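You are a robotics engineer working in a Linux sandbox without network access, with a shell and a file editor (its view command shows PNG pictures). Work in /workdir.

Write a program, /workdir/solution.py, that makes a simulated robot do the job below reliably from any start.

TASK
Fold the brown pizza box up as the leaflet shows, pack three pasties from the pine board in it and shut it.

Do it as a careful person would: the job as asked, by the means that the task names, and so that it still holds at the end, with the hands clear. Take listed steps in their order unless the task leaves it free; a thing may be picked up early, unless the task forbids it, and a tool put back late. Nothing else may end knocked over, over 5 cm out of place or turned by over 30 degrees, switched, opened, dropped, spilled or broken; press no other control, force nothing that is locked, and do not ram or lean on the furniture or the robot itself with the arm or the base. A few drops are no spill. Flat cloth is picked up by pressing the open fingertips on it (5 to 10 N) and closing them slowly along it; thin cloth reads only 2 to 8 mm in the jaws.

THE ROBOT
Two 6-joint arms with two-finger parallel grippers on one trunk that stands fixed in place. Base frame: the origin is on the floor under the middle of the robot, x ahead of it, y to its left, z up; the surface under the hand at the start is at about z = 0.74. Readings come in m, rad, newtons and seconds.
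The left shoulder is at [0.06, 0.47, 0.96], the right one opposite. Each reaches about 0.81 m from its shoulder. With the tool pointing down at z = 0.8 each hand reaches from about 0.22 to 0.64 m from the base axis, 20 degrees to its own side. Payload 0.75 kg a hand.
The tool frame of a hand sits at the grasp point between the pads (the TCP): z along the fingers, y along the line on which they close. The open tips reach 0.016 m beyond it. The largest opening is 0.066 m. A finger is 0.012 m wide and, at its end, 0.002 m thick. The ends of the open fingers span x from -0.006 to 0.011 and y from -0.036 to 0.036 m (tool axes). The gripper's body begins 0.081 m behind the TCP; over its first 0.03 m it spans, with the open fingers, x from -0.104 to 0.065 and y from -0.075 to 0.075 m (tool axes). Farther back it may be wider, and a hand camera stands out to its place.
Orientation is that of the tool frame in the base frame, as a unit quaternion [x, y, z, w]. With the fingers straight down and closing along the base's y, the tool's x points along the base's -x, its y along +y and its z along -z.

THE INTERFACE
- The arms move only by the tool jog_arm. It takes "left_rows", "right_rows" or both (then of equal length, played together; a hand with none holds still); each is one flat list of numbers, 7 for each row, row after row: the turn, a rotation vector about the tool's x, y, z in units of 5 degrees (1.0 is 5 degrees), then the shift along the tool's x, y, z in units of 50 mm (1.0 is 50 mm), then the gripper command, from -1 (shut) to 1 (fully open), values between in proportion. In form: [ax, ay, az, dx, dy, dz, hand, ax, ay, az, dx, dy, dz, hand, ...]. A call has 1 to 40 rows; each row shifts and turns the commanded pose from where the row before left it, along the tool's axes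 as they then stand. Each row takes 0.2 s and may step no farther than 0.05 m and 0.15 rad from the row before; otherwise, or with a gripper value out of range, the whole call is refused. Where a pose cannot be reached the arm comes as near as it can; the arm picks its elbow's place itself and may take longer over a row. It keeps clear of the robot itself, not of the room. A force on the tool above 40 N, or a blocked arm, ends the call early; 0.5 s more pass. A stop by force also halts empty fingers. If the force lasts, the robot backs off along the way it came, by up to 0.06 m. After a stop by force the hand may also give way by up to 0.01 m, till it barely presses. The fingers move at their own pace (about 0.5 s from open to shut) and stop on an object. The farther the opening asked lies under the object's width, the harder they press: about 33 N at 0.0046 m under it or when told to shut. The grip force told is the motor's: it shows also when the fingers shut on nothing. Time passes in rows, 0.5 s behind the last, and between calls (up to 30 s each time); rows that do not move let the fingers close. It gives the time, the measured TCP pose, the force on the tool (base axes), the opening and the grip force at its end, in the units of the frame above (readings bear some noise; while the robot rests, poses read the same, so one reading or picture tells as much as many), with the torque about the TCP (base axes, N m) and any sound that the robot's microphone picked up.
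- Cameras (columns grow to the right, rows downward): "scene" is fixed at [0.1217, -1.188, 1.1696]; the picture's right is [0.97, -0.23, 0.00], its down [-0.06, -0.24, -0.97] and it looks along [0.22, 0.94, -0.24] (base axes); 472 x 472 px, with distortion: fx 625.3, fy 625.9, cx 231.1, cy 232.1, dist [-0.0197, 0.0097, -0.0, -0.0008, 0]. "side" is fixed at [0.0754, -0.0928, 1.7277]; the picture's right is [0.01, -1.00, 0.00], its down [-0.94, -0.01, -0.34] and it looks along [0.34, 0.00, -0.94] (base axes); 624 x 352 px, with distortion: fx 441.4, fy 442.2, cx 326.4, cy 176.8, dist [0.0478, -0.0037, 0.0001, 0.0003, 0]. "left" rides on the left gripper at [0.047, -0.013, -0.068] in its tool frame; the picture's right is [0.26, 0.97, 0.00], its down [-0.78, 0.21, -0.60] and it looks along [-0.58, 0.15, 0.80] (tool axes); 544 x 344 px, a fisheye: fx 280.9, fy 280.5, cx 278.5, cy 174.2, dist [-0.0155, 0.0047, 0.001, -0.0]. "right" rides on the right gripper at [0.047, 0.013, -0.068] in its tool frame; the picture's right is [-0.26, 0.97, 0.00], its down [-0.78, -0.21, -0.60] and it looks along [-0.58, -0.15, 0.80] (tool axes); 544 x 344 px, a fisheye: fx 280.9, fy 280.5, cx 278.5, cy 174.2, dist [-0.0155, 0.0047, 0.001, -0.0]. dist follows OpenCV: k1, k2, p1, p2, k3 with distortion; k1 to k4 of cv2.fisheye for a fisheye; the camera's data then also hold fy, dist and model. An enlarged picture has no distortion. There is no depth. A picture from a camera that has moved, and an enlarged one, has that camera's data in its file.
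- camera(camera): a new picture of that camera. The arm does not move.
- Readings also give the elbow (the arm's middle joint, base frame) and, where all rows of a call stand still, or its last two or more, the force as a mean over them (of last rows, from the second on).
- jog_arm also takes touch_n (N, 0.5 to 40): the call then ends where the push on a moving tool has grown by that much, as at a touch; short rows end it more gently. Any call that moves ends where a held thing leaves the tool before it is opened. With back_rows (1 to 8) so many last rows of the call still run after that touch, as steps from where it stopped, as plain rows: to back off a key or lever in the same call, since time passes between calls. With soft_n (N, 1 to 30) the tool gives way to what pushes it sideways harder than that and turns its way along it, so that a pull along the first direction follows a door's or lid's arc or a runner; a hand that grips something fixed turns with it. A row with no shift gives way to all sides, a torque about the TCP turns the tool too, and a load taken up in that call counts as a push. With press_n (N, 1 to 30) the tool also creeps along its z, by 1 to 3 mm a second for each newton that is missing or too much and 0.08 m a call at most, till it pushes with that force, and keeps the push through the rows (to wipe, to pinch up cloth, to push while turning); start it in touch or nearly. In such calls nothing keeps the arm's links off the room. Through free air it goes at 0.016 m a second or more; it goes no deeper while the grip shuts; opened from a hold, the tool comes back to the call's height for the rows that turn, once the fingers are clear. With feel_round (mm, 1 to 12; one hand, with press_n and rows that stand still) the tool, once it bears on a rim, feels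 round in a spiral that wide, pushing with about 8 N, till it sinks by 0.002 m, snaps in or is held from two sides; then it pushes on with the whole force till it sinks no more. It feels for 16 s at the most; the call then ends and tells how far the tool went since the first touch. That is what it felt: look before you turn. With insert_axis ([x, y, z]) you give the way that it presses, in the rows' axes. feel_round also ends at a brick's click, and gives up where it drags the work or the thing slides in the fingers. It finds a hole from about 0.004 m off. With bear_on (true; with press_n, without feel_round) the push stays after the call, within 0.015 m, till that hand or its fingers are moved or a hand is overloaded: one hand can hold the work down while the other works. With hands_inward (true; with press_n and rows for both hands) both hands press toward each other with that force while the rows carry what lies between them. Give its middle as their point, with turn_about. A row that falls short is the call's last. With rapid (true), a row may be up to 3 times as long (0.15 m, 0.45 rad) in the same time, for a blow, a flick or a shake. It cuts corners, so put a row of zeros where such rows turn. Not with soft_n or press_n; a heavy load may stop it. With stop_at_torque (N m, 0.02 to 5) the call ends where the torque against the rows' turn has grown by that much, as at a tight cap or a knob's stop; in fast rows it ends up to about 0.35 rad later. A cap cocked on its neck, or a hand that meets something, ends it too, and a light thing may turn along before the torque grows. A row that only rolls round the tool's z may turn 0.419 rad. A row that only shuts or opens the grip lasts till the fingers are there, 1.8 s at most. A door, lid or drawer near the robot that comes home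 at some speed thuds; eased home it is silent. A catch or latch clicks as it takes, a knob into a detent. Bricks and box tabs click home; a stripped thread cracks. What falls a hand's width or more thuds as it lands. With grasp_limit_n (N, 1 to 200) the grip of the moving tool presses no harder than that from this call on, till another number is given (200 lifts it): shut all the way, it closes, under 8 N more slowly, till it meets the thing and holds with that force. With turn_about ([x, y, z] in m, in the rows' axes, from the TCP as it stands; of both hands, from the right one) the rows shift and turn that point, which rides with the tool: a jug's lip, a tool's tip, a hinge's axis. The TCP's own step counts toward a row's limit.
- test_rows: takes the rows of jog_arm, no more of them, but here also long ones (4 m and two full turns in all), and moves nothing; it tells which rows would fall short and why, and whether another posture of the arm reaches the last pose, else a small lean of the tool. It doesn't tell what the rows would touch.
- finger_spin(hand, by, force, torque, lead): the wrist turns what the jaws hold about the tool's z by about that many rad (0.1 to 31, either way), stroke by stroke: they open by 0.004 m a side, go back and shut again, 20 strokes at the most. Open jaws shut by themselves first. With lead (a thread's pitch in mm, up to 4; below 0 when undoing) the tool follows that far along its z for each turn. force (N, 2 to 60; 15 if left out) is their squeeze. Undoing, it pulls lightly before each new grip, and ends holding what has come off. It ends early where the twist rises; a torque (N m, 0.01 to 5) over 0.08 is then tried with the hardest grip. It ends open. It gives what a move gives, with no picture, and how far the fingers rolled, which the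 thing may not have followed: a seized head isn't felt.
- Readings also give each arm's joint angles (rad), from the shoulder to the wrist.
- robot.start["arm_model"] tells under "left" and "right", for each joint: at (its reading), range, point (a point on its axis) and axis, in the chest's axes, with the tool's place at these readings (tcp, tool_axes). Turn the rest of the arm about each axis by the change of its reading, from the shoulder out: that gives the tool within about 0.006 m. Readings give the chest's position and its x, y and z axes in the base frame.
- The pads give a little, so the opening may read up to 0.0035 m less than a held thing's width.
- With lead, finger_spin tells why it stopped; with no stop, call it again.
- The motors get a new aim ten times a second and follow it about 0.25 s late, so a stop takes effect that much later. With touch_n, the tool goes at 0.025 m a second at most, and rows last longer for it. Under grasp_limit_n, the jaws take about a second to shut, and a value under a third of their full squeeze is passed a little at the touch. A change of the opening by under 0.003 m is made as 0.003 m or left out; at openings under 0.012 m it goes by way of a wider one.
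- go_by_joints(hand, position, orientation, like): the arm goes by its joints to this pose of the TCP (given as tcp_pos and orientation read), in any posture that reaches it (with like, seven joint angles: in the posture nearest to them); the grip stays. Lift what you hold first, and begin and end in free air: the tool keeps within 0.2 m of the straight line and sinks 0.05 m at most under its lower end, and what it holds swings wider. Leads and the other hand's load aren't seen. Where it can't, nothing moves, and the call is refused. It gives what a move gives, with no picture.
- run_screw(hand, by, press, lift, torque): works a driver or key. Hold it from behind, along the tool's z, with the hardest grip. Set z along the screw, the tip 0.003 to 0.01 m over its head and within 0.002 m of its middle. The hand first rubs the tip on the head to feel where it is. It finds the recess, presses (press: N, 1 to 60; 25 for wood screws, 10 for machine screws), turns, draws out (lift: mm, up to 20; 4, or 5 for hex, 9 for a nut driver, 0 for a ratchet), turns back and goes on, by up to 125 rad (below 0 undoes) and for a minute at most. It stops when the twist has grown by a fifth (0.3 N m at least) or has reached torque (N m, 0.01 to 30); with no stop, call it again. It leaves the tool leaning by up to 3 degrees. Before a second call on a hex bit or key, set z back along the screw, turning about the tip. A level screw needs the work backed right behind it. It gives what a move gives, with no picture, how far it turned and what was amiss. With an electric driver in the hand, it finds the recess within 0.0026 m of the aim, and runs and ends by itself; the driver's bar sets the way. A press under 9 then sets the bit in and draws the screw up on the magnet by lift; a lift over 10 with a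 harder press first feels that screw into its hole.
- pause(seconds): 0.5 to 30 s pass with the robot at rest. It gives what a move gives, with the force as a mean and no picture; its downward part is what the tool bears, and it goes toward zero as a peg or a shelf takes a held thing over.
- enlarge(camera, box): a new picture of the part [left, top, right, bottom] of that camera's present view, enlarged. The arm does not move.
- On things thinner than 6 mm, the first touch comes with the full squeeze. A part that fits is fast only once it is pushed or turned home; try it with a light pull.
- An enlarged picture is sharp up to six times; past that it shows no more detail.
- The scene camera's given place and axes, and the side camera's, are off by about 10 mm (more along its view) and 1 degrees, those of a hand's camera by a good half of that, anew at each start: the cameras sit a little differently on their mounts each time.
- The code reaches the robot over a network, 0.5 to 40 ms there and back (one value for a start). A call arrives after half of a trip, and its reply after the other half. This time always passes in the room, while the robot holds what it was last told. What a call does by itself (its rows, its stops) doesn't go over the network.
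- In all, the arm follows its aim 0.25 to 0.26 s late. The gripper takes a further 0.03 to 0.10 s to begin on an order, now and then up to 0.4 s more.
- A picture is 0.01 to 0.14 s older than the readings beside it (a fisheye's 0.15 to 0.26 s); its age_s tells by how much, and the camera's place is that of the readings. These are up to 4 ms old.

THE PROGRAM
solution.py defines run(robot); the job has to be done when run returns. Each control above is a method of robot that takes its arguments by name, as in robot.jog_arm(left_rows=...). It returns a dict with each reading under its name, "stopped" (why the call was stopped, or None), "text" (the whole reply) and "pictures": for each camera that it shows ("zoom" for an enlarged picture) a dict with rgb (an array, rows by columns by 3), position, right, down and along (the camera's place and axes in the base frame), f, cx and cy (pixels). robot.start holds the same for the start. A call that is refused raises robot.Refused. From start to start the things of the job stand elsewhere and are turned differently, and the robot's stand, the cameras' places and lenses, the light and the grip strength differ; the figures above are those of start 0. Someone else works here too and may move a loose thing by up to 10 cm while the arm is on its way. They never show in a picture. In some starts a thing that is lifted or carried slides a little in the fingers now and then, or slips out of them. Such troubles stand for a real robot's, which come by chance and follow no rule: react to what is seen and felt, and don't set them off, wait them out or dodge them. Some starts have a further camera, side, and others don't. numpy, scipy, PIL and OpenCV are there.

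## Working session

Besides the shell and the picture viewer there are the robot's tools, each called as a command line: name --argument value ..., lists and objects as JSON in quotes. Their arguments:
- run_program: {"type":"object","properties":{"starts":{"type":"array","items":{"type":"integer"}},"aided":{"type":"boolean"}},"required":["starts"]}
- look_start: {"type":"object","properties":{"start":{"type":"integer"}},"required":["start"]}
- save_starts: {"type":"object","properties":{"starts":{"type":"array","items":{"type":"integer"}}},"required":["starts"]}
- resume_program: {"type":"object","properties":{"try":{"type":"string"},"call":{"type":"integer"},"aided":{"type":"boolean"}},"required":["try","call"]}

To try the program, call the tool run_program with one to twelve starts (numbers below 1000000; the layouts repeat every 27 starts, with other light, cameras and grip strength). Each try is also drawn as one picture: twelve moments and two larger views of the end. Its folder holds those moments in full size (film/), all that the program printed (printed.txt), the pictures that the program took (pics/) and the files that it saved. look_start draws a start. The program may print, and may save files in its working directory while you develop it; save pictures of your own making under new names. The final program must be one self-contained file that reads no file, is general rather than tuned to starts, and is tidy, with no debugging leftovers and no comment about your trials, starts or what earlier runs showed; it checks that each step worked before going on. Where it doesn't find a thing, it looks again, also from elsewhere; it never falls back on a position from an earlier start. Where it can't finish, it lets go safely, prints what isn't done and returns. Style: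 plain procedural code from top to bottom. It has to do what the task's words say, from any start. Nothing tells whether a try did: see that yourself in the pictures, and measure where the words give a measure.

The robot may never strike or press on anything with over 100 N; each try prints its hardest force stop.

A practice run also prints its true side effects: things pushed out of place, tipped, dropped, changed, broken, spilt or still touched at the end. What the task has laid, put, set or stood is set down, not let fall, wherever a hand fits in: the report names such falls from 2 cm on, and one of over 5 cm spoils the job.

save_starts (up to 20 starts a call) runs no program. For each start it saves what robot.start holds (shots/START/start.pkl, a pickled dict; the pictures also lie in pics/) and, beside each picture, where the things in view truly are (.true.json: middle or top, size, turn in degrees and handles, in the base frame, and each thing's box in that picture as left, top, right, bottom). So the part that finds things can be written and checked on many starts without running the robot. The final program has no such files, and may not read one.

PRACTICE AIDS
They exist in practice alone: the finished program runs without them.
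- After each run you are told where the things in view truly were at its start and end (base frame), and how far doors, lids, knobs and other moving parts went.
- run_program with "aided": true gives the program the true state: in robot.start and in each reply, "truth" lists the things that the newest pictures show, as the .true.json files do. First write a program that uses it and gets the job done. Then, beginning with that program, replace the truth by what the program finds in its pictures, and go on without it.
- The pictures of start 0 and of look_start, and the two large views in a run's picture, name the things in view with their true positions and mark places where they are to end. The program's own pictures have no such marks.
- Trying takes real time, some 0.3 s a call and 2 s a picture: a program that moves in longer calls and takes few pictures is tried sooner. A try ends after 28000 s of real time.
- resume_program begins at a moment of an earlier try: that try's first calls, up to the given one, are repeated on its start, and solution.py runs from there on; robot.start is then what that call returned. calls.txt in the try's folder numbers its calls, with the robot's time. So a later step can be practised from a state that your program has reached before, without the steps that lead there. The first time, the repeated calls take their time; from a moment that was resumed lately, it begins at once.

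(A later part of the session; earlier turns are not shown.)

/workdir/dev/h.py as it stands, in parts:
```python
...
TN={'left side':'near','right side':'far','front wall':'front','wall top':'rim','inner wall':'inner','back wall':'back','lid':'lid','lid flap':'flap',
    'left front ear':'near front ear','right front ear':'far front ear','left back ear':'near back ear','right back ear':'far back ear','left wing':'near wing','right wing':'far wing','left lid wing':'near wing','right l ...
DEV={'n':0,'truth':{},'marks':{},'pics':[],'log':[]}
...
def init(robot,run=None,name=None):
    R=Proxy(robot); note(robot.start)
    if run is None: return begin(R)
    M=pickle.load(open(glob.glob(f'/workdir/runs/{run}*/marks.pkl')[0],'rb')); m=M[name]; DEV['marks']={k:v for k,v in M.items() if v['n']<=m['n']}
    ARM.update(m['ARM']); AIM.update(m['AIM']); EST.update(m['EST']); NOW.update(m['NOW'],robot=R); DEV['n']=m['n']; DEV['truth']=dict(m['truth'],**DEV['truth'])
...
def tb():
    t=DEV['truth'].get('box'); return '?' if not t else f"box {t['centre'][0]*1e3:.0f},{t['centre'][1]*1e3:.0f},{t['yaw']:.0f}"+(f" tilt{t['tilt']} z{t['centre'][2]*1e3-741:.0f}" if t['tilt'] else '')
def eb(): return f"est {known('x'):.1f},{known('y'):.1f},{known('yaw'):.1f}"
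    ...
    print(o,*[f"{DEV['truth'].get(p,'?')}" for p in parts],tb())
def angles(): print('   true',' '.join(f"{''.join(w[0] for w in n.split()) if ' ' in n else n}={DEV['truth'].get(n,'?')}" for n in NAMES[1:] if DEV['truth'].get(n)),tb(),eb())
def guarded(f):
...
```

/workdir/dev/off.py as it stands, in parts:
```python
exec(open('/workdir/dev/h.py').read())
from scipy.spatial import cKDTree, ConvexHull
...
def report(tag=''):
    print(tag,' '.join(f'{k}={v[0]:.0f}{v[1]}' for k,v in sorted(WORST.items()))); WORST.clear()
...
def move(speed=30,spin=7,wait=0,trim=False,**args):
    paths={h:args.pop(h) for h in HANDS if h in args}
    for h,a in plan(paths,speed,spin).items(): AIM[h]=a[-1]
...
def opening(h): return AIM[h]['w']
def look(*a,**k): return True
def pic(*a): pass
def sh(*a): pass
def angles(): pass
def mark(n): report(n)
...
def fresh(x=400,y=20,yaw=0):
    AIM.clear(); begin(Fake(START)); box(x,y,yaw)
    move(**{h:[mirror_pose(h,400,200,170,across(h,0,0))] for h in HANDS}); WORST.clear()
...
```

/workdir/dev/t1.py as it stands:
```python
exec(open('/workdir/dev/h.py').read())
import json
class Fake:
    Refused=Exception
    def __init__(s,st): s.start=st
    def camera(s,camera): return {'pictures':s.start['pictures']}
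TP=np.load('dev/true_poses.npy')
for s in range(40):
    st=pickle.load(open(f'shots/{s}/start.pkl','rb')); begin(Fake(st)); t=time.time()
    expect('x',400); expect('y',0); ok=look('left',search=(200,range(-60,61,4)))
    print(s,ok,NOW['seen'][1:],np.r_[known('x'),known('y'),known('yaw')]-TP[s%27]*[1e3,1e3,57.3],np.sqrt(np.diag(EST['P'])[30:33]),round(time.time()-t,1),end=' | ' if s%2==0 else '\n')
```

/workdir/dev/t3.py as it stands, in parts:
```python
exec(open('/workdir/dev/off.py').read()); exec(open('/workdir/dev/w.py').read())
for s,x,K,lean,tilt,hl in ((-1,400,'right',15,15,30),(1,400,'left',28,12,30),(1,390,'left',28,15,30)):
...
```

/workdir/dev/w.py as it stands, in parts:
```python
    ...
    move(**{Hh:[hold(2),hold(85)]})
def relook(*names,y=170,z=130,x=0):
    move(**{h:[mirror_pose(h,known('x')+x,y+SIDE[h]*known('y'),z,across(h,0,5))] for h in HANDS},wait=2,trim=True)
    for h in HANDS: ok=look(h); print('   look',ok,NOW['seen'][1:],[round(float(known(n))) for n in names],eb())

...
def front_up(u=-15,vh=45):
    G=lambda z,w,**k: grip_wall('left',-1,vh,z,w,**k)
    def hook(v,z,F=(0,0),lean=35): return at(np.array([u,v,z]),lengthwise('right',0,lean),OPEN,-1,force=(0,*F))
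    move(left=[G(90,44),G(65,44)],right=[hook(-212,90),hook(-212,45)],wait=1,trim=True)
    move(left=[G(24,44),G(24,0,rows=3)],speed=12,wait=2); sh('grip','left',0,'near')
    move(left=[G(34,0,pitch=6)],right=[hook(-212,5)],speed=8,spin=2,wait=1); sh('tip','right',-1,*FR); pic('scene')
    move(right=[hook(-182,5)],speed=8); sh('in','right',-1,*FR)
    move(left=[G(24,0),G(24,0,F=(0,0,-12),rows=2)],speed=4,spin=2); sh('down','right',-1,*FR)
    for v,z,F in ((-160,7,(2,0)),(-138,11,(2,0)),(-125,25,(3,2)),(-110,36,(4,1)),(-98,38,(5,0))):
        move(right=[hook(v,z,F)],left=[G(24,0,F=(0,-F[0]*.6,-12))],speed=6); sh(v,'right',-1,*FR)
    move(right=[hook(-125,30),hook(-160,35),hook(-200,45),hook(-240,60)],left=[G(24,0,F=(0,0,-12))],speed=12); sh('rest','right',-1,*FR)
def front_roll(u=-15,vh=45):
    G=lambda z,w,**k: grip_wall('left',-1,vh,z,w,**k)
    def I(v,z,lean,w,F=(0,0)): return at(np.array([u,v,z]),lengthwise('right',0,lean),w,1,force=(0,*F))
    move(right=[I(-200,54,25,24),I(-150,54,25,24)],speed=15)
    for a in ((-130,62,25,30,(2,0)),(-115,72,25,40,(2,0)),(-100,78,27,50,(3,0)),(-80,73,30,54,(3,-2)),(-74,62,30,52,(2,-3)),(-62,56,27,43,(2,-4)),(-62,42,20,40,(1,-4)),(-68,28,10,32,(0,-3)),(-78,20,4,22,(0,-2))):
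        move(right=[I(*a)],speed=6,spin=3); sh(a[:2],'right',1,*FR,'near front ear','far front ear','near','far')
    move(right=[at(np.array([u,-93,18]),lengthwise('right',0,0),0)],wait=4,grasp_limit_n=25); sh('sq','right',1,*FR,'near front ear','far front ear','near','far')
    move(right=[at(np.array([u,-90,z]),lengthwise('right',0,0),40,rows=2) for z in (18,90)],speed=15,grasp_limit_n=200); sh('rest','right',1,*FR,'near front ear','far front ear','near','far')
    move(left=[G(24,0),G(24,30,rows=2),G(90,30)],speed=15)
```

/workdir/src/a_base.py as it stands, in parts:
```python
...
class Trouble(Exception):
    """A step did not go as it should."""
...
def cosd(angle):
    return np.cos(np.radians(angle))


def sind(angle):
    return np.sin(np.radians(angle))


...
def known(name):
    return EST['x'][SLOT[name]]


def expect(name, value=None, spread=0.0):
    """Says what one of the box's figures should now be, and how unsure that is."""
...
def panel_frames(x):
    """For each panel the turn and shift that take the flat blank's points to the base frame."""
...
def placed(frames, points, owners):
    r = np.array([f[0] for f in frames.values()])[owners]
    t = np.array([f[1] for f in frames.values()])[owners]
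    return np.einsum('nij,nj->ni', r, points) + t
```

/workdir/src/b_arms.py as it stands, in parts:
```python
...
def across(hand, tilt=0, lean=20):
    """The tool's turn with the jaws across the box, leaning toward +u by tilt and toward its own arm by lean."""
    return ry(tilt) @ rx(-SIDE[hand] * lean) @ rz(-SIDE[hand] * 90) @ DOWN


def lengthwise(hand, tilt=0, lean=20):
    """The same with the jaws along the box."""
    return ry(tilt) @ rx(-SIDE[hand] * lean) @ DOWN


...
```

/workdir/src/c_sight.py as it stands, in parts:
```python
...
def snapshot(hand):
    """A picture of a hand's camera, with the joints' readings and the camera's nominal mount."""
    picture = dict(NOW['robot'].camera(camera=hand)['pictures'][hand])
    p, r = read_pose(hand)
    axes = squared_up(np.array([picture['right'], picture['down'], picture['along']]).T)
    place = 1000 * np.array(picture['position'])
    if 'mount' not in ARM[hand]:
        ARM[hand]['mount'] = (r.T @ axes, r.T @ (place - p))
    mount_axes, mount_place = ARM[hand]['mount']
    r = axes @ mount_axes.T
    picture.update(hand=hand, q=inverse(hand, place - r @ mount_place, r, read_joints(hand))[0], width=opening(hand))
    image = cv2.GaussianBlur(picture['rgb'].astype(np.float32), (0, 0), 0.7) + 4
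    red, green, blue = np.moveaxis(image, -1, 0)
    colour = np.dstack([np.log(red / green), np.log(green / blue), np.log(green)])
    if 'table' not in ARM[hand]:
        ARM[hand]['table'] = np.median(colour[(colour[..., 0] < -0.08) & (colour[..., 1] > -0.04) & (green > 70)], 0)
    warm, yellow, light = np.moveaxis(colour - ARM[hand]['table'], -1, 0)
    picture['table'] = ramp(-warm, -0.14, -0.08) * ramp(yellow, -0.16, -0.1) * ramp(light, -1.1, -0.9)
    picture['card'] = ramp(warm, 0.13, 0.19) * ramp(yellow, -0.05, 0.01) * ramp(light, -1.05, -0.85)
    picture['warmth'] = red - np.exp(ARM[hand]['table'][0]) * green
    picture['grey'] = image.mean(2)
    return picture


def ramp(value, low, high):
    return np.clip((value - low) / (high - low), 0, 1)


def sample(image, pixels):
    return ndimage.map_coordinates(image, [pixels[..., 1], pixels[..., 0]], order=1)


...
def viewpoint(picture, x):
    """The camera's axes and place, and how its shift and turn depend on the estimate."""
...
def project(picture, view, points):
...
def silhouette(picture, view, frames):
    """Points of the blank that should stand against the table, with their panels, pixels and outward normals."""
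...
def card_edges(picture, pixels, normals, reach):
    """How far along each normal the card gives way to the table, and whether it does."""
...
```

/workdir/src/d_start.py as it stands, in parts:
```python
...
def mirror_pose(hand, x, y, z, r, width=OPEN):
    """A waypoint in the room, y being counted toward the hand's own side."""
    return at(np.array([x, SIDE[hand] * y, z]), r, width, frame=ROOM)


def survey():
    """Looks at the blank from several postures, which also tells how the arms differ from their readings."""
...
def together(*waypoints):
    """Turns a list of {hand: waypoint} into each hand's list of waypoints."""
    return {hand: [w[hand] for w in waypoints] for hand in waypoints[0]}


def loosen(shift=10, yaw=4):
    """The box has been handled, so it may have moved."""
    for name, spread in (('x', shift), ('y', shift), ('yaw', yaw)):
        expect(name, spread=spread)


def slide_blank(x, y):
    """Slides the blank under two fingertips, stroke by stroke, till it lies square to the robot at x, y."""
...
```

```bash
cd /workdir; cat > src/e_walls.py <<'E'
# ---------------------------------------------------------------- the side walls and their ears

def other(hand):
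    return 'left' if hand == 'right' else 'right'


def wall_name(s):
    return 'far' if s > 0 else 'near'


def ear_name(s, end):
    return wall_name(s) + (' back ear' if end > 0 else ' front ear')


def inspect(*outcomes, shift=6, yaw=3):
    """Looks at the box with both hands and keeps the outcome (crease -> angle) that fits the pictures best."""
    move(**{h: [mirror_pose(h, known('x'), 170 + SIDE[h] * known('y'), 130, across(h, 0, 5))] for h in HANDS}, wait=2, trim=True)
    loosen(shift, yaw)
    pictures, before = [snapshot(hand) for hand in HANDS], dict(EST)
    for search in (None, (140, known('yaw') + np.arange(-32, 33, 4))):
        fits = []
        for outcome in outcomes or [{}]:
            EST.update(x=before['x'].copy(), P=before['P'].copy())
            for name, angle in outcome.items():
                expect(name, angle, 10)
            score = 0
            for picture in pictures:
                score += look(picture['hand'], None if score else search, picture) * (NOW['seen'][1] - 2 * NOW['seen'][2] + 1000)
            fits.append((score, dict(EST)))
        score, best = max(fits, key=lambda fit: fit[0])
        if score > 2000:
            EST.update(best)
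            return
    EST.update(before)
    raise Trouble('the box was not recognised')


def prise_wall(s, hand):
    """Pinches a flat side wall between its edge and the bottom and rolls the hand, so that the wall stays raised.

    The other hand lifts the edge first, which lets this hand take it well up on the pad.
    """
    helper, push = other(hand), 15 + 3 * s
    leans = {hand: 16 - 4 * s, helper: 25 + 5 * s}

    def pinch(h, z, roll, width, force=0, grip=None, u=81, rows=1):
        waypoint = at(np.array([s * u, SIDE[h] * 72, z + 5 * sind(leans[h]) + roll / 12]), across(h, -s * roll, leans[h]),
                      width, -s * SIDE[h], (0, 0, -force), rows)
        return dict(waypoint, w=grip or width)

    move(**{h: [pinch(h, 70, -2.5, 64), pinch(h, 15, -2.5, 64)] for h in HANDS}, wait=1, trim=True)
    move(**{h: [pinch(h, 2, -2.5, 64), pinch(h, 2, -2.5, 64, push if h == helper else 6, rows=2)] for h in HANDS}, speed=10)
    move(**{helper: [pinch(helper, 2, -2.5, 59, push, 44)]}, wait=4, grasp_limit_n=10)
    move(**{helper: [pinch(helper, 2, 6.5, 59, push, 44)], hand: [pinch(hand, 2, 0, 64, 6), pinch(hand, 2, 0, 64, push)]}, spin=2.5)
    move(**{hand: [pinch(hand, 2, 0, 57, push, 42)]}, wait=4, grasp_limit_n=13)
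    eased = opening(helper) + 3
    move(**{helper: [pinch(helper, 2, 6.5, 59, 12, eased)]}, wait=1)
    u = 81
    for roll in (12, 26, 40):
        move(**{hand: [pinch(hand, 2, roll, opening(hand), push - 3, 42, u)]}, spin=3, wait=8 * (roll == 40))
        u = np.clip(s * tip(hand, -s * SIDE[hand])[0], 81, 88)
    width = opening(hand)
    move(**{hand: [pinch(hand, 2, 40, width, u=u), pinch(hand, 20, 40, width, u=u), pinch(hand, 60, 0, OPEN)]}, speed=10)
    move(**{helper: [pinch(helper, 2, 6.5, 59, 0, eased), pinch(helper, 20, 6.5, 59, 0, eased), pinch(helper, 60, 0, OPEN)],
            hand: [pinch(hand, 60, 0, OPEN)]}, grasp_limit_n=200)


def sweep_wall(s, hand, force):
    """Hooks a fingertip under a raised side wall and holds the wall folded far over, for it springs back."""
    helper, lean, tilt = other(hand), 21.5 + 6.5 * s, 15.5 - 2.5 * s

    def hook(u, z, push=(0, 0, 0), rows=1):
        return at(np.array([s * u, SIDE[hand] * 85, z + 5 * sind(lean)]), across(hand, s * tilt, lean), OPEN, s * SIDE[hand], push, rows)

    def hold(z, down=0, outward=0):
        return at(np.array([-s * 10, SIDE[helper] * 15, z + 2.5]), across(helper, 0, 30), 0, 0, (s * outward, 0, -down))

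    def fold(angle, radius, gap, inward, up, rows=1):
        u, z = 91.5 + radius * cosd(angle) + gap * sind(angle), 1.5 + radius * sind(angle) - gap * cosd(angle)
        return {hand: hook(u, z, (-s * inward, 0, up), rows), helper: hold(2, 18, 0.6 * inward)}

    move(**{helper: [hold(90), hold(15)], hand: [hook(150, 70), hook(150, 15)]}, wait=1, trim=True)
    move(**{helper: [hold(2), dict(hold(2, 18), rows=2)], hand: [hook(148, 3), hook(136, 3)]}, speed=8)
    arc = ((20, 43, 10, 4, 1), (30, 42, 9, 6, 3), (45, 39, 6, 6, 4), (60, 35, 3, 6, 3), (80, 32, 2, 6, 1),
           (100, 32, 2, 7, -1), (120, 33, 2, 7, -4), (135, 35, 2, 6, -6), (145, 36, 2, 6, -9), (153, 36, 2, 5, -force, 2))
    move(**together(*[fold(*step) for step in arc]), speed=5, wait=40)
    sh('held', hand, s * SIDE[hand], wall_name(s), ear_name(s, -1))
    spring = {angle: np.clip((angle - 90) * 0.08, 0, 6) for angle in range(145, 60, -20)}
    move(**together(*[fold(a, 32, 2, push * sind(a), push * cosd(a)) for a, push in spring.items()]), speed=10)
    move(**{hand: [hook(115, 45), hook(115, 90)]})
    move(**{helper: [hold(2), hold(90)]})


def raise_wall(s):
    """Folds a side wall up, with the blank at the distance from the robot at which the hands can do so."""
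    name, hand, force = wall_name(s), 'left' if s > 0 else 'right', 12
    for _ in range(6):
        if known(name) > 82:
            return
        slide_blank(417 - 22 * s, 20)
        if known(name) < 14:
            prise_wall(s, hand)
            inspect({name: 25}, {name: 0})
        else:
            sweep_wall(s, hand, force)
            inspect({name: 85, ear_name(s, -1): -10, ear_name(s, 1): -10}, {name: known(name)})
            force = min(force + 3, 18)
        angles(); print('   est', round(known(name), 1))
    raise Trouble(f'the {name} side wall does not stay up')


def sweep_ear(s, end):
    """Leads an ear round its crease with one finger and squeezes it toward its wall, which the other hand props."""
    hand = 'left' if end > 0 else 'right'
    helper, r, wall = other(hand), across(hand, 0, 28), 95

    def finger(angle, z=22, radius=37, force=0):
        u = wall - radius * sind(angle)
        return at(np.array([s * u, end * (93.2 + radius * cosd(angle)), z]), r, np.clip(wall + 20 - u, 20, OPEN),
                  -s * SIDE[hand], force * np.array([-s * cosd(angle), -end * sind(angle), 0]))

    def squeeze(width, inward):
        return at(np.array([s * (wall - inward), end * 63, 22]), r, width)

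    def prop(z, u=77, force=0):
        return at(np.array([s * u, -end * 12, z + 1]), lengthwise(helper), 0, 0, (0, 0, -force), 2 if force else 1)

    move(**{hand: [finger(-50, 85, 52), finger(-50, 65, 52)], helper: [prop(85, 60), prop(20, 66)]}, wait=1, trim=True)
    move(**{hand: [finger(-50, 22, 52)], helper: [prop(10), prop(2), prop(2, force=12)]}, speed=12)
    move(**{hand: [finger(angle, force=1.5) for angle in range(-20, 141, 20)] + [squeeze(36, 5), squeeze(22, 5)]}, speed=7, wait=1)
    sh('sq', hand, 0, ear_name(s, end), wall_name(s))
    move(**{hand: [squeeze(50, 10), finger(120), finger(100), finger(80), finger(65), finger(65, 85)]}, speed=12)
    move(**{helper: [prop(2), prop(20, 66), prop(85, 60)]})


def fold_ear(s, end):
    name = ear_name(s, end)
    for _ in range(3):
        slide_blank(400, 20)
        sweep_ear(s, end)
        inspect({name: 80}, {name: 0}, {name: 40})
        angles(); print('   est', round(known(name), 1))
        if known(name) > 65:
            return
    raise Trouble(f'the {name} does not stay folded')


E
python3 - <<'E'
import re
s=open('dev/w.py').read()
i=s.index('def relook')
open('dev/w.py','w').write(s[i:].replace("(-130,62,25,30,(2,0)),(-115,72,25,40,(2,0)),(-100,78,27,50,(3,0)),","(-130,62,25,30,(2,0)),(-115,72,25,40,(2,0)),(-100,78,27,50,(2,0)),").replace("(-110,36,(4,1)),(-98,38,(5,0))","(-112,36,(4,1)),(-103,38,(4,0))"))
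s=open('dev/h.py').read()
s=s.replace("""tb(),eb())""","""tb(),eb())""").replace("if DEV['truth'].get(n)),","if abs(DEV['truth'].get(n,0))>2),")
open('dev/h.py','w').write(s)
E
cat > /tmp/a.py <<'E'
exec(open('dev/off.py').read()); exec(open('dev/w.py').read())
for s,h in ((-1,'right'),(1,'left')):
    fresh(417-22*s,20); prise_wall(s,h); report('prise'); sweep_wall(s,h,12); report('sweep')
for s in (1,-1):
  for e in (-1,1):
    fresh(400,20); sweep_ear(s,e); report('ear')
E
python3 /tmp/a.py
cat > solution.py <<'E'
exec(open('/workdir/dev/h.py').read()); exec(open('/workdir/dev/w.py').read())
@guarded
def run(robot):
    init(robot); survey()
    raise_wall(-1); mark('near'); raise_wall(1); mark('far')
    for e in (-1,1):
        for s in (1,-1): fold_ear(s,e)
    mark('ears')
    front_up(); mark('front up'); front_roll(); mark('front'); pic(); angles()
E
```

```text
prise hands=20 l limit=35j1 l q5=24 r limit=13j1 r q5=27 stand=86r table=24rcarr-1
sweep hands=15 l limit=20j1 l q5=37 r limit=34j1 r q5=20 stand=55r table=39lcam
prise hands=23 l limit=11j1 l q5=19 r limit=12j1 r q5=39 stand=168l table=27lcarr-1
sweep hands=25 l limit=11j1 l q5=53 r limit=23j1 r q5=33 stand=164r table=39rcam
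ear hands=47 l limit=13j1 l q5=53 r limit=15j1 r q5=46 stand=218l table=51lcarr+1
ear hands=47 l limit=18j1 l q5=44 r limit=6j1 r q5=58 stand=218r table=51rcarr-1
ear hands=48 l limit=31j1 l q5=31 r limit=36j1 r q5=18 stand=35r table=51lcarr+1
ear hands=47 l limit=40j1 l q5=19 r limit=26j1 r q5=35 stand=35l table=51rcarr-1
```

run_program --starts '[3]' --aided true

```text
start 3: the program ran to its end; ended at 167 s after 95 calls; force stops 0; side effects: none; picture: runs/042_start3/film.png
truly, at the start (base frame, m): brown pizza box middle [0.464, -0.033, 0.741], turned -12.0 degrees; pasty middle [0.442, -0.323, 0.764], turned -92.0 degrees; brown pizza box inside top [0.465, -0.031, 0.743], turned -12.0 degrees; pasty middle [0.362, -0.326, 0.764], turned -81.0 degrees; pasty middle [0.522, -0.319, 0.764], turned -84.0 degrees; brown pizza box left side middle [0.351, -0.008, 0.741], turned to 0.0 degrees (shut 90.0, open 0.0); brown pizza box left back ear middle [0.377, 0.11, 0.741], turned to 0.0 degrees (shut 90.0, open 0.0); pine board middle [0.442, -0.323, 0.746], turned -87.0 degrees; brown pizza box back wall middle [0.49, 0.085, 0.741], turned to -0.0 degrees (shut 90.0, open 0.0); brown pizza box left front ear middle [0.325, -0.127, 0.741], turned to -0.0 degrees (shut 90.0, open 0.0); brown pizza box inner wall middle [0.427, -0.204, 0.741], turned to 0.0 degrees (shut 90.0, open 0.0); brown pizza box left lid wing middle [0.412, 0.224, 0.741], turned to 0.0 degrees (shut 90.0, open 0.0); brown pizza box wall top middle [0.432, -0.177, 0.741], turned to -0.0 degrees (shut 90.0, open 0.0); brown pizza box front wall middle [0.438, -0.151, 0.741], turned to -0.0 degrees (shut 90.0, open 0.0); brown pizza box lid middle [0.515, 0.198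, 0.741], turned to 0.0 degrees (shut 90.0, open 0.0); brown pizza box right side middle [0.577, -0.057, 0.741], turned to 0.0 degrees (shut 90.0, open 0.0)
truly, at the end (base frame, m): brown pizza box middle [0.397, 0.028, 0.741], turned 0.0 degrees; pasty middle [0.442, -0.323, 0.764], turned -92.0 degrees; brown pizza box inside top [0.397, 0.03, 0.743], turned 0.0 degrees; pasty middle [0.362, -0.326, 0.764], turned -81.0 degrees; pasty middle [0.522, -0.319, 0.764], turned -84.0 degrees; brown pizza box inner wall middle [0.399, -0.147, 0.742], turned to 0.0 degrees (shut 90.0, open 0.0); brown pizza box wall top middle [0.398, -0.12, 0.742], turned to -0.0 degrees (shut 90.0, open 0.0); brown pizza box back wall middle [0.396, 0.149, 0.742], turned to 0.0 degrees (shut 90.0, open 0.0); brown pizza box front wall middle [0.398, -0.093, 0.742], turned to 0.1 degrees (shut 90.0, open 0.0); brown pizza box right front ear middle [0.465, -0.07, 0.77], turned to 79.8 degrees (shut 90.0, open 0.0); brown pizza box lid middle [0.395, 0.264, 0.742], turned to -0.0 degrees (shut 90.0, open 0.0); brown pizza box left back ear middle [0.29, 0.143, 0.766], turned to -33.1 degrees (shut 90.0, open 0.0); brown pizza box left front ear middle [0.292, -0.091, 0.766], turned to -30.1 degrees (shut 90.0, open 0.0); brown pizza box right back ear middle [0.504, 0.146, 0.763], turned to -28.7 degrees (shut 90.0, open 0.0); brown pizza box left lid wing middle [0.289, 0.267, 0.742], turned to 0.5 degrees (shut 90.0, open 0.0); brown pizza box right lid wing middle [0.501, 0.269, 0.742], turned to 0.4 degrees (shut 90.0, open 0.0)
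truly, parts that move: brown pizza box left side turns from 90 (shut) to 0 (open) degrees: 0 at the start, 0 to 156 on the way, 91.3 at the end; brown pizza box left back ear turns from 90 (shut) to 0 (open) degrees: 0 at the start, -62.9 to 0.3 on the way, -33.1 at the end; brown pizza box back wall turns from 90 (shut) to 0 (open) degrees: -0 at the start, -0 to 0.4 on the way, 0 at the end; brown pizza box left front ear turns from 90 (shut) to 0 (open) degrees: -0 at the start, -61.7 to -0 on the way, -30.1 at the end; brown pizza box inner wall turns from 90 (shut) to 0 (open) degrees: 0 at the start, 0 to 0 on the way, 0 at the end; brown pizza box left lid wing turns from 90 (shut) to 0 (open) degrees: 0 at the start, 0 to 0.5 on the way, 0.5 at the end; brown pizza box wall top turns from 90 (shut) to 0 (open) degrees: -0 at the start, -0 to -0 on the way, -0 at the end; brown pizza box front wall turns from 90 (shut) to 0 (open) degrees: -0 at the start, -0 to 0.2 on the way, 0.1 at the end
   true near=22.8 box 436,28,-1 est 442.2,22.0,-1.0
   est 20.7
45 held [-58.6, -88.0, 18.7] F[-5, 2, 11] w66 156.0 -61.7 box 436,27,0
   true near=91.9 nfe=-30.1 nbe=-33.2 box 437,27,0 est 441.9,20.7,-0.7
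   est 92.8
[near: call 51, 82 s]
   true near=91.4 nfe=-30.1 nbe=-33.2 far=20.1 box 383,21,3 est 388.0,14.9,2.6
   est 19.0
81 held [58.3, 83.7, 20.3] F[8, -3, 15] w66 155.6 -61.9 box 395,26,1
   true near=91.3 nfe=-30.1 nbe=-33.1 far=91.8 ffe=-33.3 fbe=-30.0 box 394,26,1 est 399.1,19.9,0.8
   est 92.5
[far: call 87, 147 s]
90 sq [91.5, -65.4, 22.8] F[8, 4, -3] w22 151.9 79.9 box 397,28,0
Traceback (most recent call last):
  File "<string>", line 51, in run
  File "solution.py", line 7, in run
    for s in (1,-1): fold_ear(s,e)
                     ~~~~~~~~^^^^^
  File "/workdir/src/e_walls.py", line 141, in fold_ear
    inspect({name: 80}, {name: 0}, {name: 40})
    ~~~~~~~^^^^^^^^^^^^^^^^^^^^^^^^^^^^^^^^^^^
  File "/workdir/src/e_walls.py", line 35, in inspect
    raise Trouble('the box was not recognised')
<run_path>.Trouble: the box was not recognised

[error: call 95, 167 s]
```

```bash
cd /workdir; cat > dev/v.py <<'E'
# offline replay of logged pictures
exec(open('/workdir/dev/h.py').read())
def load(run):
    global L
    L=pickle.load(open(sorted(glob.glob(f'/workdir/runs/{run}*/log.pkl'))[0],'rb')); ARM.update(L['ARM']); return L['pics']
class Cam:
    def __init__(s,e): s.e=e
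    def camera(s,camera): return dict(pictures={camera:s.e['pic']})
def replay(e,est=True):
    NOW.update(robot=Cam(e),reading=e['reading'])
    if est: EST.update(copy.deepcopy(e['EST']))
    return snapshot(e['hand'])
def overlay(p,scale=2,wire=False):
    im=cv2.resize((255*(p['rgb'][...,::-1]/255.)**(1/1.3)).astype(np.uint8),None,fx=scale,fy=scale,interpolation=cv2.INTER_CUBIC)
    view,frames=viewpoint(p,EST['x'])[0],panel_frames(EST['x'])
    if wire:
        for q in project(p,view,placed(frames,EDGE_POINTS+[0,0,1.5],EDGE_OWNERS)): cv2.circle(im,tuple(np.int32((q+.5)*scale)),1,(255,0,0),-1)
    flat,own,px,nr=silhouette(p,view,frames); off,found=card_edges(p,px,nr,3)
    wrong=(sample(p['table'],px-4*nr)>0.7)|(sample(p['card'],px+4*nr)>0.7)
    for q,f,w in zip(px,found,wrong): cv2.circle(im,tuple(np.int32((q+.5)*scale)),2,(0,0,255) if w else (0,255,0) if f else (0,255,255),-1)
    return im
def show(ims,cols=2): cv2.imwrite('/workdir/t.png',np.vstack([np.hstack(ims[i:i+cols]+[ims[0]*0]*(cols-len(ims[i:i+cols]))) for i in range(0,len(ims),cols)]))
E
cat > /tmp/a.py <<'E'
exec(open('dev/v.py').read())
P=load('042'); ims=[]
for i,e in enumerate(P[-2:]):
    p=replay(e,i==0)
    if i==0: expect('far front ear',80,10)
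    t=time.time(); print(look(e['hand'],None,p),NOW['seen'][1:],time.time()-t,eb(),[round(known(n)) for n in NAMES[1:]]); ims.append(overlay(p,1.5))
show(ims)
E
python3 /tmp/a.py
```

```text
False (114, 79) 0.1297910213470459 est 399.1,19.9,0.8 [0, 0, 0, 0, 0, 0, 93, -29, -32, 0, 92, 80, -30, 0]
False (157, 93) 0.12763500213623047 est 399.1,19.9,0.8 [0, 0, 0, 0, 0, 0, 93, -29, -32, 0, 92, 80, -30, 0]
```

View /workdir/t.png

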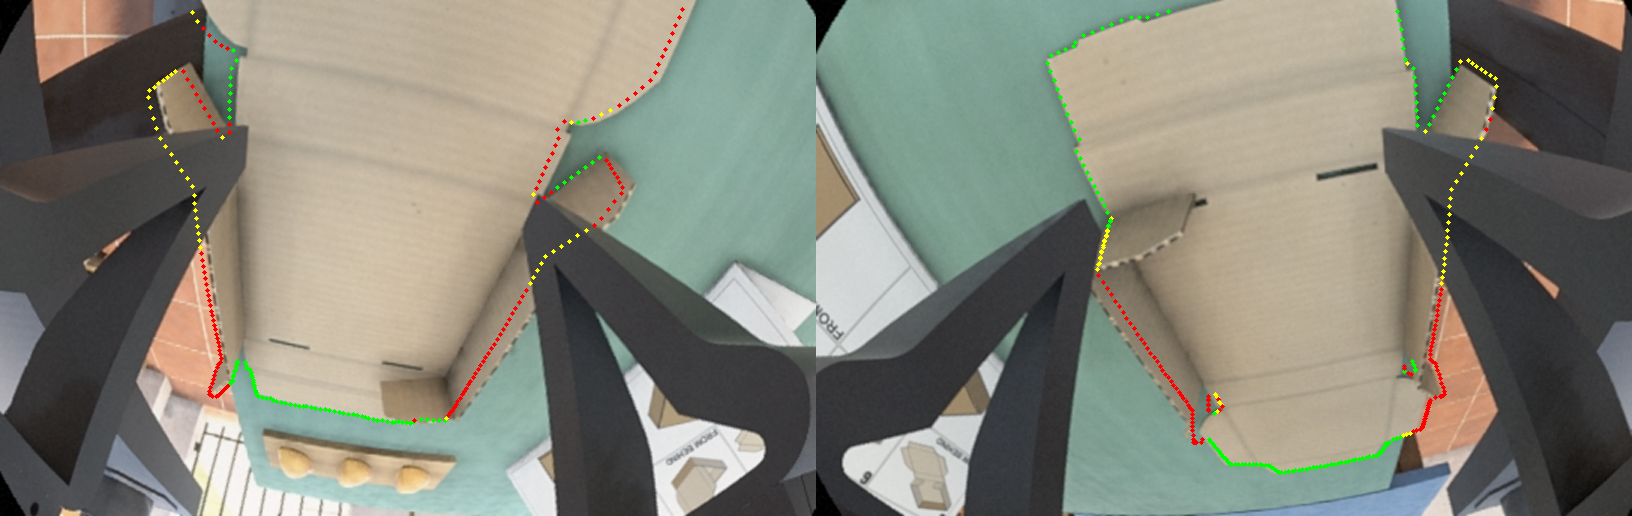

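```bash
cd /workdir; cat > /tmp/a.py <<'E'
exec(open('dev/v.py').read())
P=load('042')
for l in L['log'][-8:]: print(l['n'],l['r']['time_s'],l['truth']['far'],l['truth']['far front ear'])
print(P[-1]['truth']['far'],P[-1]['truth']['near'])
ims=[]
for i,e in enumerate(P[-2:]):
    p=replay(e,i==0); ims.append(np.dstack([p['card']*0,p['table'],p['card']])*255)
    im=p['rgb'].astype(float)
    for (x,y) in ((110,230),(300,150),(400,100),(143,210),(380,130)) if i==0 else ((440,200),(300,150),(230,150)): 
        c=im[y-2:y+3,x-2:x+3].mean((0,1))+4; print(i,x,y,c, np.array([np.log(c[0]/c[1]),np.log(c[1]/c[2]),np.log(c[1])])*100-ARM[e['hand']]['table']*100)
show(ims)
E
python3 /tmp/a.py
```

```text
84 144.9 91.8 -33.3
85 147.0 91.8 -33.3
88 151.5 91.8 -33.3
89 153.6 80.5 -31.0
90 158.7 79.9 151.9
91 162.1 80.2 79.8
92 163.7 80.1 79.8
93 167.4 80.1 79.8
80.1 91.3
0 110 230 [222.2 153.4 116.8] [66.  20.3  2.7]
0 300 150 [193.  172.1 142.3] [40.4 12.  14.2]
0 400 100 [79.3 97.1 86.7] [  8.7   4.3 -43.1]
0 143 210 [190.9 141.1 111. ] [59.1 17.  -5.7]
0 380 130 [110.9  96.5  76.8] [ 42.8  15.7 -43.7]
1 440 200 [46.6 48.3 47.9] [  26.    -7.  -118.4]
1 300 150 [172.6 157.1 130.8] [39.  10.6 -0.4]
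1 230 150 [111.3 100.   79.7] [ 40.3  15.  -45.6][ WARN:0@0.437] global loadsave.cpp:1063 imwrite_ Unsupported depth image for selected encoder is fallbacked to CV_8U.
```

```bash
cd /workdir; python3 - <<'E'
s=open('src/c_sight.py').read()
s=s.replace("picture['card'] = ramp(warm, 0.13, 0.19) * ramp(yellow","picture['card'] = ramp(warm, 0.13, 0.19) * ramp(-warm, -0.6, -0.52) * ramp(yellow")
open('src/c_sight.py','w').write(s)
s=open('src/e_walls.py').read()
s=s.replace("mirror_pose(h, known('x'), 170 +","mirror_pose(h, known('x') - 35, 170 +")
s=s.replace("(145, 36, 2, 6, -9), (153, 36, 2, 5, -force, 2))","(143, 36, 2, 5, -force, 2))").replace("'right', 12\n","'right', 9\n").replace("force = min(force + 3, 18)","force = min(force + 4, 18)")
i=s.index('def sweep_ear'); j=s.index('def fold_ear')
s=s[:i]+'''def on_wall(hand, s, z=24, width=0, force=(0, 0, 0), pitch=0, rows=1):
    """A waypoint for the hand that holds the box by a side wall, leaving room for the other hand."""
    return at(np.array([s * 92, SIDE[hand] * 50, z]), across(hand, s, 22 + pitch), width, 0, force, rows)


def hold_wall(hand, s):
    """Takes hold of a side wall from above and presses the box onto the table with it."""
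    move(**{hand: [on_wall(hand, s, width=44), on_wall(hand, s, rows=3)]}, speed=12, wait=2)
    if not 1 < opening(hand) < 5:
        raise Trouble(f'the {wall_name(s)} side wall is not in the jaws')
    move(**{hand: [on_wall(hand, s, force=(0, 0, -12), rows=2)]})


def release_wall(hand, s):
    move(**{hand: [on_wall(hand, s), on_wall(hand, s, width=30, rows=3), on_wall(hand, s, 90, 30)]}, speed=15)


def sweep_ear(s, end):
    """Leads an ear round its crease with one finger and squeezes it toward its wall, which the other hand holds."""
    hand = 'left' if end > 0 else 'right'
    helper, r = other(hand), across(hand, 0, 28)

    def finger(angle, z=22, radius=37, force=0):
        u = 93 - radius * sind(angle)
        return at(np.array([s * u, end * (93.2 + radius * cosd(angle)), z]), r, np.clip(113 - u, 20, OPEN),
                  -s * SIDE[hand], force * np.array([-s * cosd(angle), -end * sind(angle), 0]))

    def squeeze(width, u):
        return at(np.array([s * u, end * 63, 22]), r, width)

    start = min(known(ear_name(s, end)), 0) - 35
    move(**{hand: [finger(start, 85, 48), finger(start, 65, 48)], helper: [on_wall(helper, s, z, 44) for z in (90, 65)]}, wait=1, trim=True)
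    hold_wall(helper, s)
    move(**{hand: [finger(start, 22, 48)]}, speed=12)
    move(**{hand: [finger(angle, force=1.5) for angle in range(-40, 141, 20)] + [squeeze(36, 88), squeeze(22, 87)]}, speed=7, wait=1)
    sh('sq', hand, 0, ear_name(s, end), wall_name(s))
    move(**{hand: [squeeze(50, 83), finger(120), finger(100), finger(80), finger(60), finger(60, 85)]}, speed=12)
    release_wall(helper, s)


'''+s[j:]
open('src/e_walls.py','w').write(s)
E
python3 dev/t1.py 2>&1 | tail -4
cat > /tmp/a.py <<'E'
exec(open('dev/off.py').read()); exec(open('dev/w.py').read())
def opening(h): return max(2,AIM[h]['w'])
for s in (1,-1):
  for e in (-1,1):
    fresh(400,20); expect(ear_name(s,e),-25); sweep_ear(s,e); report('ear')
E
python3 /tmp/a.py
```

```text
32 True (228, 9) [ 8.5 15.   1.7] [7.1 8.3 2.4] 0.4 | 33 True (207, 0) [13.3  1.4  1.4] [7.3 6.6 2.5] 0.4
34 True (197, 0) [ 7.2 -4.5 -3.3] [7.3 6.4 2.5] 0.4 | 35 True (238, 2) [11.4  4.7  0.6] [7.  7.8 2.5] 0.4
36 True (178, 0) [ 3.1 -0.3 -2.1] [7.5 8.  2.5] 0.4 | 37 True (184, 0) [-1.6 -3.6 -1.8] [8.  6.6 2.5] 0.4
38 True (179, 1) [10.6  3.4 -0.6] [7.7 8.  2.4] 0.4 | 39 True (185, 7) [ 5.6 -8.2 -0.8] [7.8 6.4 2.5] 0.4
ear hands=16 l limit=18j1 l q5=53 r limit=14j1 r q5=45 stand=223l table=59rcam
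ear hands=16 l limit=18j1 l q5=44 r limit=12j1 r q5=57 stand=223r table=59lcam
ear hands=16 l limit=40j1 l q5=26 r limit=36j1 r q5=18 stand=35r table=59rcam
ear hands=16 l limit=40j1 l q5=18 r limit=35j1 r q5=29 stand=35l table=59lcam
```

```bash
cd /workdir; sed -i 's/SIDE\[hand\] \* 50, z\]), across(hand, s, 22/SIDE[hand] * 55, z]), across(hand, s, 22/' src/e_walls.py
cat > solution.py <<'E'
exec(open('/workdir/dev/h.py').read()); exec(open('/workdir/dev/w.py').read())
@guarded
def run(robot):
    init(robot,'042','far')
    for e in (-1,1):
        for s in (1,-1): fold_ear(s,e)
    mark('ears')
    front_up(); mark('front up'); front_roll(); mark('front'); pic('scene'); angles()
E
```

```text
(no output)
```

resume_program --try "042_start3" --call 87 --aided true

```text
start 3: the program ran to its end; ended at 253 s after 50 calls; force stops 0; side effects: none; picture: runs/043_start3/film.png
truly, at the start (base frame, m): brown pizza box middle [0.464, -0.033, 0.741], turned -12.0 degrees; pasty middle [0.442, -0.323, 0.764], turned -92.0 degrees; brown pizza box inside top [0.465, -0.031, 0.743], turned -12.0 degrees; pasty middle [0.362, -0.326, 0.764], turned -81.0 degrees; pasty middle [0.522, -0.319, 0.764], turned -84.0 degrees; brown pizza box left side middle [0.351, -0.008, 0.741], turned to 0.0 degrees (shut 90.0, open 0.0); brown pizza box left back ear middle [0.377, 0.11, 0.741], turned to 0.0 degrees (shut 90.0, open 0.0); pine board middle [0.442, -0.323, 0.746], turned -87.0 degrees; brown pizza box back wall middle [0.49, 0.085, 0.741], turned to -0.0 degrees (shut 90.0, open 0.0); brown pizza box left front ear middle [0.325, -0.127, 0.741], turned to -0.0 degrees (shut 90.0, open 0.0); brown pizza box inner wall middle [0.427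, -0.204, 0.741], turned to 0.0 degrees (shut 90.0, open 0.0); brown pizza box left lid wing middle [0.412, 0.224, 0.741], turned to 0.0 degrees (shut 90.0, open 0.0); brown pizza box wall top middle [0.432, -0.177, 0.741], turned to -0.0 degrees (shut 90.0, open 0.0); brown pizza box front wall middle [0.438, -0.151, 0.741], turned to -0.0 degrees (shut 90.0, open 0.0); brown pizza box lid middle [0.515, 0.198, 0.741], turned to 0.0 degrees (shut 90.0, open 0.0); brown pizza box right side middle [0.577, -0.057, 0.741], turned to 0.0 degrees (shut 90.0, open 0.0)
truly, at the end (base frame, m): brown pizza box middle [0.386, 0.025, 0.741], turned 1.0 degrees; pasty middle [0.442, -0.323, 0.764], turned -92.0 degrees; brown pizza box inside top [0.386, 0.027, 0.743], turned 1.0 degrees; pasty middle [0.362, -0.326, 0.764], turned -81.0 degrees; pasty middle [0.522, -0.319, 0.764], turned -84.0 degrees; brown pizza box left front ear middle [0.325, -0.073, 0.766], turned to 82.0 degrees (shut 90.0, open 0.0); brown pizza box inner wall middle [0.39, -0.15, 0.742], turned to 0.0 degrees (shut 90.0, open 0.0); brown pizza box wall top middle [0.389, -0.123, 0.742], turned to -0.0 degrees (shut 90.0, open 0.0); brown pizza box left back ear middle [0.278, 0.139, 0.765], turned to -33.1 degrees (shut 90.0, open 0.0); brown pizza box back wall middle [0.384, 0.146, 0.742], turned to 0.0 degrees (shut 90.0, open 0.0); brown pizza box front wall middle [0.389, -0.096, 0.742], turned to 0.0 degrees (shut 90.0, open 0.0); brown pizza box lid middle [0.382, 0.261, 0.742], turned to -0.0 degrees (shut 90.0, open 0.0); brown pizza box right front ear middle [0.451, -0.071, 0.766], turned to 82.6 degrees (shut 90.0, open 0.0); brown pizza box right back ear middle [0.45, 0.12, 0.766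], turned to 88.0 degrees (shut 90.0, open 0.0); brown pizza box left lid wing middle [0.276, 0.263, 0.742], turned to 0.5 degrees (shut 90.0, open 0.0); brown pizza box right lid wing middle [0.488, 0.266, 0.742], turned to 0.3 degrees (shut 90.0, open 0.0)
truly, parts that move: brown pizza box left side turns from 90 (shut) to 0 (open) degrees: 0 at the start, 0 to 156 on the way, 88.8 at the end; brown pizza box left back ear turns from 90 (shut) to 0 (open) degrees: 0 at the start, -62.9 to 0.3 on the way, -33.1 at the end; brown pizza box back wall turns from 90 (shut) to 0 (open) degrees: -0 at the start, -0 to 0.4 on the way, 0 at the end; brown pizza box left front ear turns from 90 (shut) to 0 (open) degrees: -0 at the start, -61.7 to 154.5 on the way, 82 at the end; brown pizza box inner wall turns from 90 (shut) to 0 (open) degrees: 0 at the start, 0 to 0 on the way, 0 at the end; brown pizza box left lid wing turns from 90 (shut) to 0 (open) degrees: 0 at the start, 0 to 0.5 on the way, 0.5 at the end; brown pizza box wall top turns from 90 (shut) to 0 (open) degrees: -0 at the start, -0 to -0 on the way, -0 at the end; brown pizza box front wall turns from 90 (shut) to 0 (open) degrees: -0 at the start, -0 to 0.2 on the way, 0 at the end
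92 sq [86.7, -63.3, 21.2] F[9, 7, -3] w22 156.9 88.9 box 393,26,1
   true near=91.3 nfe=-30.1 nbe=-33.1 far=88.6 ffe=82.7 fbe=-30.0 box 393,26,1 est 398.0,20.7,0.8
   est 81.1
102 sq [-88.6, -60.6, 27.1] F[-4, -5, 2] w22 154.5 88.8 box 388,26,1
   true near=88.8 nfe=82.1 nbe=-33.1 far=88.6 ffe=82.7 fbe=-30.0 box 388,26,1 est 392.9,20.2,0.8
   est 78.8
112 sq [89.0, 63.7, 23.7] F[9, -5, -3] w22 157.7 89.4 box 389,26,1
   true near=88.8 nfe=82.1 nbe=-33.1 far=89.4 ffe=82.7 fbe=82.6 box 389,25,1 est 393.0,19.7,0.8
   est 41.4
122 sq [88.7, 64.2, 26.1] F[7, -4, -3] w22 156.6 89.6 box 389,25,1
   true near=88.8 nfe=82.1 nbe=-33.1 far=89.5 ffe=82.6 fbe=85.5 box 389,25,1 est 393.2,19.5,0.9
   est 43.0
132 sq [88.4, 66.6, 24.3] F[7, -4, -3] w22 157.8 88.9 box 387,25,1
   true near=88.8 nfe=82.0 nbe=-33.1 far=88.9 ffe=82.6 fbe=88.0 box 386,25,1 est 390.7,19.3,0.6
   est 35.0
Traceback (most recent call last):
  File "<string>", line 51, in run
  File "solution.py", line 6, in run
    for s in (1,-1): fold_ear(s,e)
                     ~~~~~~~~^^^^^
  File "/workdir/src/e_walls.py", line 161, in fold_ear
    raise Trouble(f'the {name} does not stay folded')
<run_path>.Trouble: the far back ear does not stay folded

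[error: call 137, 253 s]
```

```bash
cd /workdir; python3 - <<'E'
s=open('src/e_walls.py').read()
s=s.replace("inspect({name: 80}, {name: 0}, {name: 40})","inspect({name: 82}, {name: known(name)}, spread=4)").replace("shift=6, yaw=3):","shift=6, yaw=3, spread=10):").replace("expect(name, angle, 10)","expect(name, angle, spread)")
open('src/e_walls.py','w').write(s)
E
cat > solution.py <<'E'
exec(open('/workdir/dev/h.py').read()); exec(open('/workdir/dev/w.py').read())
@guarded
def run(robot):
    init(robot,'043','error'); expect('far back ear',85,3)
    fold_ear(-1,1)
    mark('ears')
    front_up(); mark('front up'); front_roll(); mark('front'); pic('scene'); angles()
E
```

```text
(no output)
```

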